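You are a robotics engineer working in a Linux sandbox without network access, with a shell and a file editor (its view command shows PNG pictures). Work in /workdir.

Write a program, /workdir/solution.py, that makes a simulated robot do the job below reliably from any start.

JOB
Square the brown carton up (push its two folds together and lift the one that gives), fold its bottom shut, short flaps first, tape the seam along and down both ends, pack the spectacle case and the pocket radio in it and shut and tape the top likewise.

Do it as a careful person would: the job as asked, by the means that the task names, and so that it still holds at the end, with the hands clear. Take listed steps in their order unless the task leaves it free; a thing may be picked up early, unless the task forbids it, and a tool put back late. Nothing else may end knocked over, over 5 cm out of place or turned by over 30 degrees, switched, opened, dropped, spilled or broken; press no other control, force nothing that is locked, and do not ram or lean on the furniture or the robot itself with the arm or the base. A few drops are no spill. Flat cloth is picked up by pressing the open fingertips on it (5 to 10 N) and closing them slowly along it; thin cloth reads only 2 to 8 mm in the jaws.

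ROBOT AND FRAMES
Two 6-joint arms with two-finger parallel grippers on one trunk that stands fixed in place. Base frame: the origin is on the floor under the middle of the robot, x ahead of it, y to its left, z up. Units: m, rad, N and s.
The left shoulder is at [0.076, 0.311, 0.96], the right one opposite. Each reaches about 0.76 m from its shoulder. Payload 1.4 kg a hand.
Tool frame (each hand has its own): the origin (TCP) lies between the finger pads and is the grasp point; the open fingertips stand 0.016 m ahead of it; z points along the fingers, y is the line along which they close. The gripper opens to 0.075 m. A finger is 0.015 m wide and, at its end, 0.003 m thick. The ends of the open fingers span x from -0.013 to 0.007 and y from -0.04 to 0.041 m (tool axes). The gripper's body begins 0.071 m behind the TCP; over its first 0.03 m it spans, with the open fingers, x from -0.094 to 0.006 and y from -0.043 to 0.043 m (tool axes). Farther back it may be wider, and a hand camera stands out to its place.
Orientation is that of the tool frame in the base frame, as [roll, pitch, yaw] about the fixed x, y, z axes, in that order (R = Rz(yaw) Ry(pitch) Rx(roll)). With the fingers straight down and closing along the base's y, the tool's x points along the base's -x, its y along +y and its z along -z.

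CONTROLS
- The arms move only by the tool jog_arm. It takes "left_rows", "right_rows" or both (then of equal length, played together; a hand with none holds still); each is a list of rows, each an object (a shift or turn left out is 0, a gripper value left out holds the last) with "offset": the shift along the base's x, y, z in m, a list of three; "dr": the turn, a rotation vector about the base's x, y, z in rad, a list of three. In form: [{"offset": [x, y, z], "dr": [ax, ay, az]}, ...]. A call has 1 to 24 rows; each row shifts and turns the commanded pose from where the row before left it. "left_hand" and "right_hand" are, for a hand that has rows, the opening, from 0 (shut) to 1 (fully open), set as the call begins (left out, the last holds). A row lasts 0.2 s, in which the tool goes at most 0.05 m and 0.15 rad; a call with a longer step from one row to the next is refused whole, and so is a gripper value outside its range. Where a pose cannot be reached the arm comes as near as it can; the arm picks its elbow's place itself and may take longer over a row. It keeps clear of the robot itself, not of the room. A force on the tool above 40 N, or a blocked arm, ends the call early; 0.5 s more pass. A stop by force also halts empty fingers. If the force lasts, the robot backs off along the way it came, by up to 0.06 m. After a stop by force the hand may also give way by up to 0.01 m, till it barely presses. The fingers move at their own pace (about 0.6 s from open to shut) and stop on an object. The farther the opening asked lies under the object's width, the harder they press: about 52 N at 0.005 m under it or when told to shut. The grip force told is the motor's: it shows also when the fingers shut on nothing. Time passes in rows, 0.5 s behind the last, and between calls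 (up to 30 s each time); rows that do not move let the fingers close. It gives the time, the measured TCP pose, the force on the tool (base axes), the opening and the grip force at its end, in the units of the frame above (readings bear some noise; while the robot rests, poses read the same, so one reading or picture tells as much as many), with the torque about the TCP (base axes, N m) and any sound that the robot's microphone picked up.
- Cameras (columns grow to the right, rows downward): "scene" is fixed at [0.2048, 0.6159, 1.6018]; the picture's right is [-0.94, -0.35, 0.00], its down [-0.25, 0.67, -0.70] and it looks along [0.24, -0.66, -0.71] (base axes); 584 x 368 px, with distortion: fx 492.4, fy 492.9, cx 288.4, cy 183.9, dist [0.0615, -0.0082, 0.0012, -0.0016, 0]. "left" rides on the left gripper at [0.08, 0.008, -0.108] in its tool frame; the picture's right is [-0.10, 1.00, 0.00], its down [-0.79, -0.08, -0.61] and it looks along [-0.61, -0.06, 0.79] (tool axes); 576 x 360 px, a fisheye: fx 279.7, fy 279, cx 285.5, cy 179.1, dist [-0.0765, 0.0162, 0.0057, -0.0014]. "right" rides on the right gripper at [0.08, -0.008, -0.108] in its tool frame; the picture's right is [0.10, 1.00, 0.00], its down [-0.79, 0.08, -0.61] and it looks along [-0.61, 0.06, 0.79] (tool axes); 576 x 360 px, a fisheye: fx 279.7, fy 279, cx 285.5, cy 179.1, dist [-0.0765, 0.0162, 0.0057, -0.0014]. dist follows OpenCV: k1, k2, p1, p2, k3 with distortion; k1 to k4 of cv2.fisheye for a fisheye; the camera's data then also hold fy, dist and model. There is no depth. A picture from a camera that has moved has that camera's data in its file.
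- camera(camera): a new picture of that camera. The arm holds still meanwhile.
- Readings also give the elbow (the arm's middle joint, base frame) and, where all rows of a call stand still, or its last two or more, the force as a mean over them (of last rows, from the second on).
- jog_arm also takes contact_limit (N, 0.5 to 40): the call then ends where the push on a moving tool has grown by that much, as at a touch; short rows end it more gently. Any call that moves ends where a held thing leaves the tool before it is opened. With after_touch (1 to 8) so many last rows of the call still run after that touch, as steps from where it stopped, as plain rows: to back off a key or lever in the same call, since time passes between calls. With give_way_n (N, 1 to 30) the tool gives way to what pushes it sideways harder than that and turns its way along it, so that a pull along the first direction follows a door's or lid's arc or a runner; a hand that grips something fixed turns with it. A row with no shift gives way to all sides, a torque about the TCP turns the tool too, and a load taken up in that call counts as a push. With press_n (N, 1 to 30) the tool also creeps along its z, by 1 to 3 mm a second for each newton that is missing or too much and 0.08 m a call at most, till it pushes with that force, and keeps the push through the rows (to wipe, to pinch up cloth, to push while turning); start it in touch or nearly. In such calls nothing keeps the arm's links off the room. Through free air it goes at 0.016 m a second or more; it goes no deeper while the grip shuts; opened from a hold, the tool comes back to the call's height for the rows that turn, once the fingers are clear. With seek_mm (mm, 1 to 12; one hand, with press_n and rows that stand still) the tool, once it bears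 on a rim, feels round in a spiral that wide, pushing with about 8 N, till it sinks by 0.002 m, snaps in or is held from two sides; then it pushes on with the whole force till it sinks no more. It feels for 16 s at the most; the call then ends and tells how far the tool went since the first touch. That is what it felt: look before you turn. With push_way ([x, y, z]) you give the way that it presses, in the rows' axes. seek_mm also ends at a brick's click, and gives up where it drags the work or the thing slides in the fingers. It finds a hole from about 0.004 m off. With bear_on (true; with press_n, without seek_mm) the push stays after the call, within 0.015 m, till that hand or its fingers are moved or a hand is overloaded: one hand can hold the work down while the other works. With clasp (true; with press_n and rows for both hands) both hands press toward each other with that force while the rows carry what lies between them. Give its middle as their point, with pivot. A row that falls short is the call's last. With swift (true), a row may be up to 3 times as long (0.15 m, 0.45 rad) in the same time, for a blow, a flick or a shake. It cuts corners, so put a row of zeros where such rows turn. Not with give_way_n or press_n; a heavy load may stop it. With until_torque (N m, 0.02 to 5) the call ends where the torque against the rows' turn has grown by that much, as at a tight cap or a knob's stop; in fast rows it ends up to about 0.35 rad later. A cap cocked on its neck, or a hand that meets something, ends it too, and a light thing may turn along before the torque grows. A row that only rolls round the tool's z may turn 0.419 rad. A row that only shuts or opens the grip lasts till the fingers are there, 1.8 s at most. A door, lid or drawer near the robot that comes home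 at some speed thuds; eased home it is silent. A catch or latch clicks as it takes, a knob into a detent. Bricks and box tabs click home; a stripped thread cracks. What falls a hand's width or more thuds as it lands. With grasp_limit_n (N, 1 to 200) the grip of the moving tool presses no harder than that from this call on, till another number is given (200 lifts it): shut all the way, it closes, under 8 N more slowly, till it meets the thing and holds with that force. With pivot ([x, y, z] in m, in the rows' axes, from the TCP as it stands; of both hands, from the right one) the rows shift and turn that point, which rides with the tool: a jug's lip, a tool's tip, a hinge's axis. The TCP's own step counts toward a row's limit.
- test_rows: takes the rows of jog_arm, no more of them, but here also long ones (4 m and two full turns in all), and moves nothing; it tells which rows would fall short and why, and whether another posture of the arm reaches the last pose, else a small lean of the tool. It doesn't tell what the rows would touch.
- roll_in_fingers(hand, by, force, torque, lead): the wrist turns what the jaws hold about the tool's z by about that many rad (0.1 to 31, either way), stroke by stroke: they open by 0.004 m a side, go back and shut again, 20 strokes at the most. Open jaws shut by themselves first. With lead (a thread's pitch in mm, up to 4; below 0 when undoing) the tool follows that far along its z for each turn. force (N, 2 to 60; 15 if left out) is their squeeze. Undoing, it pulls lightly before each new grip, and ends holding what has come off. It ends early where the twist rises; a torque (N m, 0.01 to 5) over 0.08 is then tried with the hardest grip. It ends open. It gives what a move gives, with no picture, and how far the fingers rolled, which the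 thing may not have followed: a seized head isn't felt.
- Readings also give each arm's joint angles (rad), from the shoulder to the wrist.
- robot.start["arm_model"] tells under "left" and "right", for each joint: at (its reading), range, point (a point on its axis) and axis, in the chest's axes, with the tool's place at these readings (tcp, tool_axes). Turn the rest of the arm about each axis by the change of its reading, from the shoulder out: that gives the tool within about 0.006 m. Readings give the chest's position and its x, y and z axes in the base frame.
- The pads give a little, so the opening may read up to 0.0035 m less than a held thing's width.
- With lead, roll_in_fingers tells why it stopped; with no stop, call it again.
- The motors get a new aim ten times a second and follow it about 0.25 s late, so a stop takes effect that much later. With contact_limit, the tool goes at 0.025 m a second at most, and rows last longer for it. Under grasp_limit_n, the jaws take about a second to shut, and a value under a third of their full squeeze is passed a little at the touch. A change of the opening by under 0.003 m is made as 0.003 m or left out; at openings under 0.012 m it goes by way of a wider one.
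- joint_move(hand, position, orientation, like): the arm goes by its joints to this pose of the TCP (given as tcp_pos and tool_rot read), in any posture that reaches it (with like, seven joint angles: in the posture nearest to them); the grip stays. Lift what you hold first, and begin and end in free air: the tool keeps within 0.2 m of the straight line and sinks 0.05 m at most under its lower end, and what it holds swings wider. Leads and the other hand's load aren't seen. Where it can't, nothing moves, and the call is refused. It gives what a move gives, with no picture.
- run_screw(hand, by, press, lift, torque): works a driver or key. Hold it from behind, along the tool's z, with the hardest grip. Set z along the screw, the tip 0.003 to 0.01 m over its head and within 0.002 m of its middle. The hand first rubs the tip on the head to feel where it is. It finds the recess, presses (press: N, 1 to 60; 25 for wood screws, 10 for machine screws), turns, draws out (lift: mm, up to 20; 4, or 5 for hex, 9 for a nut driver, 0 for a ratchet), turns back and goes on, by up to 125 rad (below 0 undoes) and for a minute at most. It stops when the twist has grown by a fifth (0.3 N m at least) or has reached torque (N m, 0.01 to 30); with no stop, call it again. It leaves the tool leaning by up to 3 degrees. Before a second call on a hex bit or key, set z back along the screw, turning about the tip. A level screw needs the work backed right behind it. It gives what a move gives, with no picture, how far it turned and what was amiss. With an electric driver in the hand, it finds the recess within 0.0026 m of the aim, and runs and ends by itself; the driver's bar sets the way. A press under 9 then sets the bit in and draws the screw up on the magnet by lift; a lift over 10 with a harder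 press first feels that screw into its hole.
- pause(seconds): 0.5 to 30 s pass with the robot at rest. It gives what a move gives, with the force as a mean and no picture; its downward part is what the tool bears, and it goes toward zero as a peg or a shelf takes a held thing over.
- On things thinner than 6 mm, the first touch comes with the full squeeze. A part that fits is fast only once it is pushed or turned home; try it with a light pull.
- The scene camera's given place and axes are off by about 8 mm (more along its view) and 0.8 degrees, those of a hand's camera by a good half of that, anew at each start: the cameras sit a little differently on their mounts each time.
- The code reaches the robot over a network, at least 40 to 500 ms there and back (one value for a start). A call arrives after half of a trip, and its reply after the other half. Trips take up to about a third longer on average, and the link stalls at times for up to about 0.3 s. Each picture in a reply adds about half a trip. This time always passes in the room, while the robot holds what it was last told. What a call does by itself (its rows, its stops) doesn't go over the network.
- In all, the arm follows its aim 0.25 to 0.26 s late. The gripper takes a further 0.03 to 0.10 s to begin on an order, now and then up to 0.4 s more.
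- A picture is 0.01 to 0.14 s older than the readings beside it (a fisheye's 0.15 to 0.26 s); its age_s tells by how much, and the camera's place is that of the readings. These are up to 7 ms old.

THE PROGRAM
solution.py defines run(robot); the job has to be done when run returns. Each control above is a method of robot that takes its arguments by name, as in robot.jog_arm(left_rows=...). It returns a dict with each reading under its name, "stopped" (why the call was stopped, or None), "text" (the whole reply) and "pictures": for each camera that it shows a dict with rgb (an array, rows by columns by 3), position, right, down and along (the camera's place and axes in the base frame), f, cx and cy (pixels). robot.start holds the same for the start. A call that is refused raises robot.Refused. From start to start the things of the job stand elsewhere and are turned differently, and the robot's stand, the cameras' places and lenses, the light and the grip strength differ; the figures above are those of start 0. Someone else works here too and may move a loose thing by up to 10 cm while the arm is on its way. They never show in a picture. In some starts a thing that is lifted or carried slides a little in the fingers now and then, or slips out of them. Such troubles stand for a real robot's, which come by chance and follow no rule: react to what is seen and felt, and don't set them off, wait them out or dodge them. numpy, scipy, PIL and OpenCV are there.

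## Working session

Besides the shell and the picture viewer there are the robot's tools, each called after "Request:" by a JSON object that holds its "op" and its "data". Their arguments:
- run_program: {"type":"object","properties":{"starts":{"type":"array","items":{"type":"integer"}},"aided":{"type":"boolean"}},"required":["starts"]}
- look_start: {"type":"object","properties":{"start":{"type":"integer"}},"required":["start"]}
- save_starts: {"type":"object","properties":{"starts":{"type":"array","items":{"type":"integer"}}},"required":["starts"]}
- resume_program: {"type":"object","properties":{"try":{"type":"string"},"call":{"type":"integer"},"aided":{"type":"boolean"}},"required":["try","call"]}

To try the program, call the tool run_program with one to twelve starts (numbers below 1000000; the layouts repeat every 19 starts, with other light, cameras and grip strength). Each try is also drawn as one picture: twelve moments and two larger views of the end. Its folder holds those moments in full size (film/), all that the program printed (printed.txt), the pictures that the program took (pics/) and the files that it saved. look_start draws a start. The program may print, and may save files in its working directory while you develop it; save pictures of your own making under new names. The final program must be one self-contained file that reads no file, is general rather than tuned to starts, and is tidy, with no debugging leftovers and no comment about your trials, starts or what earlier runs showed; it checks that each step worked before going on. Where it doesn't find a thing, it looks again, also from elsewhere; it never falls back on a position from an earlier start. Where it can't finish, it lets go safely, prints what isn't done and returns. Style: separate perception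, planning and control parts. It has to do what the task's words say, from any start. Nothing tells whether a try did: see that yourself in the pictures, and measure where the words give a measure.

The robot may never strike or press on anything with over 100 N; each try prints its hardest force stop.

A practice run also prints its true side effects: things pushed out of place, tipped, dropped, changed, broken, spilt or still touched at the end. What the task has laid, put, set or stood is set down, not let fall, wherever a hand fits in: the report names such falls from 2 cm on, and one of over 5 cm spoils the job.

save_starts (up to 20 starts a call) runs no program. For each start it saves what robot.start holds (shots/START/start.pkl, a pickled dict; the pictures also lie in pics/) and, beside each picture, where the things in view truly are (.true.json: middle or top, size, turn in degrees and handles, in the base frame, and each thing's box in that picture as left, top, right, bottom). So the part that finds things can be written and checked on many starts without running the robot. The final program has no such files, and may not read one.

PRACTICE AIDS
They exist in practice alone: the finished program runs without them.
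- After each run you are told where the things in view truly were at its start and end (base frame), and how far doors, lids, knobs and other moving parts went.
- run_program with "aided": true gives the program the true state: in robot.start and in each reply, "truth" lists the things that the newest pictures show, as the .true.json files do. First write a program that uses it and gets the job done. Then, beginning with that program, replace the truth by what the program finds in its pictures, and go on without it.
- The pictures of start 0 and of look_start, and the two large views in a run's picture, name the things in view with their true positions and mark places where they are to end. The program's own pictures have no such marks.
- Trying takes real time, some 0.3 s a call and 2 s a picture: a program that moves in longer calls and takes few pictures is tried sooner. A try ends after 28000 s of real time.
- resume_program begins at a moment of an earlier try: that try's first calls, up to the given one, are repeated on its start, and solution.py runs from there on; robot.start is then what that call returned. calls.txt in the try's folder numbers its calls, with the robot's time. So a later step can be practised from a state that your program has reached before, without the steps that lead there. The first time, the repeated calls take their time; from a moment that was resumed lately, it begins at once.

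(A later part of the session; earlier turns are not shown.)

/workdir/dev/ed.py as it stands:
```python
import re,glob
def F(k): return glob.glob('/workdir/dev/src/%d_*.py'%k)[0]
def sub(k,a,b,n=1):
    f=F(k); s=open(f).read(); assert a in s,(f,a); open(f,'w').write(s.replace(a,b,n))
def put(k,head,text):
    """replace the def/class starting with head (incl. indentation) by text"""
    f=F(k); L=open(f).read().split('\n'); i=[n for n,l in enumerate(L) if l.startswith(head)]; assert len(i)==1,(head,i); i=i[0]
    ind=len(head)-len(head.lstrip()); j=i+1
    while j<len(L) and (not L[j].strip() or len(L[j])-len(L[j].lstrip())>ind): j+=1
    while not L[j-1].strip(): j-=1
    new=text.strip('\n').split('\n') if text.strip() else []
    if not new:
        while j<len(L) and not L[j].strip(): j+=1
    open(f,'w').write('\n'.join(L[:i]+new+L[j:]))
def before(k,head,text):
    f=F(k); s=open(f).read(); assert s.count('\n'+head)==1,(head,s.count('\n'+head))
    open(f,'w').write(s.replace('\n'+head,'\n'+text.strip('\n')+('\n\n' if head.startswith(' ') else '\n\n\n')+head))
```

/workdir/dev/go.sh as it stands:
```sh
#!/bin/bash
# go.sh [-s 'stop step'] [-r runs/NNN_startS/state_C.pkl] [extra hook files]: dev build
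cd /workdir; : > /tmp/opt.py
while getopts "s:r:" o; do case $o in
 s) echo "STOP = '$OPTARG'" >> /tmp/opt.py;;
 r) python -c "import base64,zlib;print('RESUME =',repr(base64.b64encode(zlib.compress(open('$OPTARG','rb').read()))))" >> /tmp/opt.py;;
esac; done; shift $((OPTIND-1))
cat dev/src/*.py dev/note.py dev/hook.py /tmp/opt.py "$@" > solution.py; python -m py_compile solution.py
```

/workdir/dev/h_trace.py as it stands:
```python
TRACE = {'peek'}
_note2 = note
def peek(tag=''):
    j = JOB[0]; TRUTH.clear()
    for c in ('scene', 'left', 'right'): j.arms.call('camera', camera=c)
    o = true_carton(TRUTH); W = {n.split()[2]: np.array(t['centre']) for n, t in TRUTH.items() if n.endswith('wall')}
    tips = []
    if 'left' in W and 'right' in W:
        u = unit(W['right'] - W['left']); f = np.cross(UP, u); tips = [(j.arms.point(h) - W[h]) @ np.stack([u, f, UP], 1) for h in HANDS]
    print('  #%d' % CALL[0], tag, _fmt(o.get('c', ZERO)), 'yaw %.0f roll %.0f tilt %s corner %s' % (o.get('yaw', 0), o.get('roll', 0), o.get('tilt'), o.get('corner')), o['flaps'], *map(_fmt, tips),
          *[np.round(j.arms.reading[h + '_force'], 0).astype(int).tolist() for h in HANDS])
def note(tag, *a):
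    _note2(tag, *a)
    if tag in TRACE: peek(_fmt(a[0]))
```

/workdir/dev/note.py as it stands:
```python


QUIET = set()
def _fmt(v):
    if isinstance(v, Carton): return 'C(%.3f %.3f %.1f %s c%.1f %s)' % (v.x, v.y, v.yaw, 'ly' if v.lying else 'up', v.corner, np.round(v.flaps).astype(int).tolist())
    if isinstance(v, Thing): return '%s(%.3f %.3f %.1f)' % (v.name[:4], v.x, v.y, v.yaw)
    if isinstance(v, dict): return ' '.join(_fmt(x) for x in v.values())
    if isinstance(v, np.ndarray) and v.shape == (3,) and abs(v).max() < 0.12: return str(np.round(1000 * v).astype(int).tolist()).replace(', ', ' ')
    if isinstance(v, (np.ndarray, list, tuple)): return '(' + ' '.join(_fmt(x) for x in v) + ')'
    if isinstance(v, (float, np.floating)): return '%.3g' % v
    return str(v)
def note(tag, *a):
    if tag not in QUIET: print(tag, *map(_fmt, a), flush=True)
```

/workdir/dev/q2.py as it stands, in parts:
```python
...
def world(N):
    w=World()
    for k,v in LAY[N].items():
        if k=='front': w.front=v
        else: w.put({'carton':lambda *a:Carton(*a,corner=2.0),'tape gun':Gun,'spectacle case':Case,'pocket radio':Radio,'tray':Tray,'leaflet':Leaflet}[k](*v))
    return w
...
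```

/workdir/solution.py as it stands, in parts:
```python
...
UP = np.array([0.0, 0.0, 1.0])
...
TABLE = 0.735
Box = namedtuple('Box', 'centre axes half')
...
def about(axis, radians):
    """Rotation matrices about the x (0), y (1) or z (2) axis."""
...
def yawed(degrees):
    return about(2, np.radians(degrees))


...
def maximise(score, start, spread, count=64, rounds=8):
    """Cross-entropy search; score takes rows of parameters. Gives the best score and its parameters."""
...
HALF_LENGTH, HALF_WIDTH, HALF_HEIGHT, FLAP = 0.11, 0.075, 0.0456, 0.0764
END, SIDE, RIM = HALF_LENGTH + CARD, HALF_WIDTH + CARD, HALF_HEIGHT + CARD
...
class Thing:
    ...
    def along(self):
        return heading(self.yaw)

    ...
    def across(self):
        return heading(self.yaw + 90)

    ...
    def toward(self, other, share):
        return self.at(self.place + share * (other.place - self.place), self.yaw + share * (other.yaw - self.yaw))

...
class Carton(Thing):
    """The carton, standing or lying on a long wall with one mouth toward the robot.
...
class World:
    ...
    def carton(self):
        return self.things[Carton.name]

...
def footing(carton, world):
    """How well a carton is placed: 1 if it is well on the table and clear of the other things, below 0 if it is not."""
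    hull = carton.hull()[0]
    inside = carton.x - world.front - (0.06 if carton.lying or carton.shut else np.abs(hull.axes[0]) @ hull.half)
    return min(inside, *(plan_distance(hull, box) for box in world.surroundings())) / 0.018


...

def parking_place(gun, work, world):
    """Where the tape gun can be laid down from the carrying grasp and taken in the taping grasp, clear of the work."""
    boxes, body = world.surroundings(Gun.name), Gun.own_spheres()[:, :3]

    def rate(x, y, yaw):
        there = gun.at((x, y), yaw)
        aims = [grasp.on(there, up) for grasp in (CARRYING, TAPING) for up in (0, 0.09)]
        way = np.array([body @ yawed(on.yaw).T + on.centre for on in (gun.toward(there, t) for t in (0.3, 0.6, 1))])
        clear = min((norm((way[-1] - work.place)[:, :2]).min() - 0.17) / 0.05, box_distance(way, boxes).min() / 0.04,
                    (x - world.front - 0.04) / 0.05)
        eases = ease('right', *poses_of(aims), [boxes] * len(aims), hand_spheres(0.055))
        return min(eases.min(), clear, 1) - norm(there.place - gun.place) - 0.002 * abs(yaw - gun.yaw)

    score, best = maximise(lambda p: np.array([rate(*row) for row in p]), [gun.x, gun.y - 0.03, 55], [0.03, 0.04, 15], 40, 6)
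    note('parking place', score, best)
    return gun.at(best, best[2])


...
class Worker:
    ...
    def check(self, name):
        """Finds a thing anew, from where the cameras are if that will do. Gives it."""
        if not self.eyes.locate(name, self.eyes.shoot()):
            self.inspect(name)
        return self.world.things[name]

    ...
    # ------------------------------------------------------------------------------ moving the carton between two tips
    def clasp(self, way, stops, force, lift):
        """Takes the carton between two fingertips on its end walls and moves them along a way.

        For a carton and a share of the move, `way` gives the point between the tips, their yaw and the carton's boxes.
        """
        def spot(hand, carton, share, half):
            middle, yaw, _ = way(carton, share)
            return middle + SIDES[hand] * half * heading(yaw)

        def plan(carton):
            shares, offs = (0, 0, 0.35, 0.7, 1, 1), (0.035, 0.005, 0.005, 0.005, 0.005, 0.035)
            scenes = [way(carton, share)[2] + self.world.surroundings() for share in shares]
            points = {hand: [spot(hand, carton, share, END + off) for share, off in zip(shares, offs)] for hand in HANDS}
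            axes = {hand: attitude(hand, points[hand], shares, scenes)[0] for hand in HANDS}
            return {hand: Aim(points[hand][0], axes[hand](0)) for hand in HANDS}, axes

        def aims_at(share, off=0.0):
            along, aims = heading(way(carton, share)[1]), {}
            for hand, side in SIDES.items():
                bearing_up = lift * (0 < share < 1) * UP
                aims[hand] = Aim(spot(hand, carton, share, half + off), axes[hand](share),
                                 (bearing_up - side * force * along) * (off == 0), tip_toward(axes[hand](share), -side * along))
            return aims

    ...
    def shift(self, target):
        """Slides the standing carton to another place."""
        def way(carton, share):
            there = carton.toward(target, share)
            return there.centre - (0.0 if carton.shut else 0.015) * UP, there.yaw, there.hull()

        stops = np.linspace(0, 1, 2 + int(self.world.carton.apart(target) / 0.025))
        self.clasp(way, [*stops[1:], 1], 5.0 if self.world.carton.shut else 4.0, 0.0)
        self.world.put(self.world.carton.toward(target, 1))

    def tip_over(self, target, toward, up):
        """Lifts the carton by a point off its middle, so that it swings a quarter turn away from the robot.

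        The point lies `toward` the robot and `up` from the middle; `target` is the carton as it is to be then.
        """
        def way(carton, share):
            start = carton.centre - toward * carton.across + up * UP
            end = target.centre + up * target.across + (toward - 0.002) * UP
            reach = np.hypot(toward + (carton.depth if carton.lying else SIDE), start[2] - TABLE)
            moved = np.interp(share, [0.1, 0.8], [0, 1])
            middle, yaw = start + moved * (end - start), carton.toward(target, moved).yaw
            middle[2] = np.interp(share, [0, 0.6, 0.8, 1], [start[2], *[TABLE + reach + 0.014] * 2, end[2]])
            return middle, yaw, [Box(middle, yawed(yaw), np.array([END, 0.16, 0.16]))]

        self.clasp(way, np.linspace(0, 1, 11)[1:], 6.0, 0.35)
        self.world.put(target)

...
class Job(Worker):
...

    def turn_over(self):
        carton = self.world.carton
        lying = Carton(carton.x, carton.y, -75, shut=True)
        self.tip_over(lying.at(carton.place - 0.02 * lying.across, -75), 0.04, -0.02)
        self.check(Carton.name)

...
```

```bash
cd /workdir/dev; python - <<'E'
from ed import *
put(7,'    def tip_over','''
    def tip_over(self, target):
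        """Rolls the standing carton over its far lower edge, which stays on the table, till it lies as the target does."""
        def way(carton, share):
            tilt, moved = np.interp(share, [0, 0.4, 1], [0, 28, 90]), np.interp(share, [0.06, 0.4], [0, 1])
            start, end = carton.place + SIDE * carton.across, target.place - carton.depth * target.across
            yaw = carton.toward(target, moved).yaw
            axes = yawed(yaw) @ about(0, -np.radians(tilt))
            middle = start + moved * (end - start) + TABLE * UP + axes @ [0, -SIDE, carton.depth]
            return middle - 0.04 * axes[:, 1], yaw, [Box(middle, axes, np.array([END, SIDE, carton.depth]))]

        self.clasp(way, np.linspace(0, 1, 11)[1:], 9.0, lambda share: np.interp(share, [0.4, 0.5, 0.8, 0.9], [0, 0.7, 0.7, 0]))
        self.world.put(target)
''')
sub(7,"def clasp(self, way, stops, force, lift):","def clasp(self, way, stops, force, weight=lambda share: 0):")
sub(7,'''                bearing_up = lift * (0 < share < 1) * UP
''','')
sub(7,"(bearing_up - side * force * along)","(-weight(share) * UP - side * force * along)")
sub(7,"5.0 if self.world.carton.shut else 4.0, 0.0)","7.0 if self.world.carton.shut else 5.0)")
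sub(7,"shares, offs = (0, 0, 0.35, 0.7, 1, 1), (0.035, 0.005, 0.005, 0.005, 0.005, 0.035)","shares, offs = (0, 0, 0.4, 0.7, 1, 1), (0.035, 0.005, 0.005, 0.005, 0.005, 0.035)")
put(8,'    def turn_over','''
    def turn_over(self):
        self.tip_over(lying_place(self.world))
        self.check(Carton.name)
''')
before(5,'def parking_place','''
def lying_place(world):
    """Where the carton is to lie after rolling over an edge that stays on the table."""
    def rate(x, y, yaw):
        there = Carton(x, y, yaw, shut=True)
        edge = x - (HALF_HEIGHT + FLAP) * there.across[0] - END * abs(there.along[0]) - world.front
        return min(footing(there, world), edge / 0.02, 1) - 2 * np.hypot(x - 0.49, y + 0.15) - 0.01 * abs(yaw + 75)

    score, best = maximise(lambda p: np.array([rate(*row) for row in p]), [0.5, -0.17, -78], [0.03, 0.04, 6], 48, 6)
    note('lying place', score, best)
    return Carton(*best, shut=True)
''')
E
cd ..;  dev/go.sh -s 'folding the top' -r runs/059_start0/state_275.pkl dev/h_trace.py; sed -i "s/^TRACE = .*/TRACE = {'peek', 'clasp'}/" solution.py
```

```text
(no output)
```

Request:
{"op": "resume_program", "data": {"try": "059_start0", "call": 275, "aided": true}}

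```text
start 0: the program ran to its end; ended at 405 s after 36 calls; force stops 0; side effects: carton right is still touched; picture: runs/061_start0/film.png
truly, at the start (base frame, m): brown carton middle [0.52, -0.091, 0.737], turned -121.0 degrees; spectacle case middle [0.456, 0.22, 0.757], turned 0.0 degrees; brown carton inside top [0.486, -0.071, 0.813], turned -121.0 degrees; pocket radio middle [0.538, 0.217, 0.77], turned 86.0 degrees; brown carton right wall middle [0.425, -0.25, 0.739], turned to 2.0 degrees (shut 90.0, open 0.0); brown carton right bottom flap middle [0.357, -0.209, 0.739], turned to -0.0 degrees (shut 90.0, open 0.0); red tape gun middle [0.497, -0.593, 0.764], turned -3.0 degrees; brown carton back wall middle [0.443, -0.22, 0.746], turned to 178.0 degrees (shut 90.0, open 0.0); brown carton back bottom flap middle [0.371, -0.177, 0.746], turned to 0.0 degrees (shut 90.0, open 0.0); brown carton back top flap middle [0.515, -0.263, 0.746], turned to 0.0 degrees (shut 90.0, open 0.0); lost property tray middle [0.496, 0.218, 0.742], turned -2.0 degrees
truly, at the end (base frame, m): brown carton middle [0.287, -0.189, 0.856], turned -72.0 degrees; spectacle case middle [0.456, 0.22, 0.757], turned 0.0 degrees; brown carton inside top [0.359, -0.165, 0.896], turned -72.0 degrees; pocket radio middle [0.538, 0.217, 0.77], turned 86.0 degrees; brown carton left bottom flap middle [0.336, -0.097, 0.898], turned to 89.9 degrees (shut 90.0, open 0.0); brown carton right bottom flap middle [0.384, -0.236, 0.898], turned to 91.8 degrees (shut 90.0, open 0.0); brown carton right wall middle [0.396, -0.273, 0.858], turned to 88.2 degrees (shut 90.0, open 0.0); brown carton left wall middle [0.325, -0.061, 0.856], turned to 88.2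 degrees (shut 90.0, open 0.0); brown carton front bottom flap middle [0.323, -0.177, 0.902], turned to 90.2 degrees (shut 90.0, open 0.0); brown carton back bottom flap middle [0.397, -0.157, 0.903], turned to 90.2 degrees (shut 90.0, open 0.0); brown carton right top flap middle [0.396, -0.274, 0.778], turned to -0.0 degrees (shut 90.0, open 0.0); brown carton back wall middle [0.434, -0.145, 0.857], turned to 91.8 degrees (shut 90.0, open 0.0); brown carton left top flap middle [0.326, -0.062, 0.776], turned to 1.2 degrees (shut 90.0, open 0.0); brown carton front top flap middle [0.288, -0.189, 0.772], turned to 1.0 degrees (shut 90.0, open 0.0); brown carton back top flap middle [0.434, -0.146, 0.773], turned to 1.3 degrees (shut 90.0, open 0.0); red tape gun middle [0.486, -0.56, 0.764], turned 33.0 degrees
truly, parts that move: brown carton right wall turns from 90 (shut) to 0 (open) degrees: 2 at the start, 2 to 88.2 on the way, 88.2 at the end; brown carton right bottom flap turns from 90 (shut) to 0 (open) degrees: -0 at the start, -0 to 92.2 on the way, 91.8 at the end; brown carton back wall turns from 90 (shut) to 0 (open) degrees: 178 at the start, 91.8 to 178 on the way, 91.8 at the end; brown carton back bottom flap turns from 90 (shut) to 0 (open) degrees: 0 at the start, 0 to 90.2 on the way, 90.2 at the end; brown carton back top flap turns from 90 (shut) to 0 (open) degrees: 0 at the start, 0 to 1.3 on the way, 1.3 at the end; brown carton left bottom flap turns from 90 (shut) to 0 (open) degrees: 89.9 at the start, 89.9 to 89.9 on the way, 89.9 at the end; brown carton front bottom flap turns from 90 (shut) to 0 (open) degrees: 90.3 at the start, 90.2 to 90.3 on the way, 90.2 at the end; brown carton left wall turns from 90 (shut) to 0 (open) degrees: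 88.2 at the start, 88.2 to 88.2 on the way, 88.2 at the end
#275 turning the carton over
lying place 0.998 (0.49 -0.15 -75.1)
  #281 look ok 0.92/4.5 C(0.463 -0.149 -33.9 up c88.6 [90, 90, 83, 91]) ERR -7 -3 z0.856 y-0.8 t90 c=88 b:90/92/90/90 t:1/-0/1/0
  #287 0 (0.473 -0.149 0.857) yaw -33 roll 1 tilt 90 corner 88.2 b:90/92/90/90 t:1/-0/1/0 [-7 -42 8] [-6 -46 -3] [-9, 7, 0] [10, -5, -1]
  #291 0 (0.469 -0.152 0.859) yaw -32 roll 1 tilt 90 corner 88.2 b:90/92/90/90 t:1/-0/2/0 [-8 -42 8] [-6 -45 -3] [-10, 6, 2] [12, -8, -3]
  #295 0.1 (0.456 -0.145 0.866) yaw -35 roll 6 tilt 90 corner 88.2 b:90/92/90/90 t:1/-0/1/0 [-7 -42 8] [-7 -46 -3] [-6, 4, 0] [10, -6, -1]
  #299 0.2 (0.422 -0.149 0.867) yaw -51 roll 5 tilt 92 corner 88.2 b:90/92/90/90 t:1/-0/1/0 [-6 -44 10] [-3 -48 -2] [-6, 6, -1] [7, -7, 0]
  #303 0.3 (0.394 -0.165 0.875) yaw -62 roll 3 tilt 102 corner 88.2 b:90/92/90/90 t:1/-0/1/0 [-5 -43 17] [0 -47 3] [-4, 8, -1] [6, -10, -1]
  #307 0.4 (0.365 -0.181 0.881) yaw -72 roll 3 tilt 109 corner 88.2 b:90/92/90/90 t:1/-0/1/0 [-3 -35 19] [3 -46 8] [0, 6, -2] [2, -8, 0]
  #311 0.5 (0.361 -0.167 0.857) yaw -71 roll 1 tilt 90 corner 88.2 b:90/92/90/90 t:1/-0/1/1 [34 -6 78] [1 -25 43] [-2, 1, 1] [-1, 0, 0]
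#311 FAIL Trouble('the carton is not between the fingertips') ['turn_over:1972', 'tip_over:1765', 'clasp:1740']
end #311 t=405 cpu=2
```

```bash
cd /workdir; wc -l dev/src/*
```

```text
   142 dev/src/1_geometry.py
   104 dev/src/2_robot.py
   287 dev/src/3_things.py
   304 dev/src/4_perception.py
   488 dev/src/5_planning.py
   188 dev/src/6_control.py
   389 dev/src/7_skills.py
    87 dev/src/8_job.py
  1989 total
```

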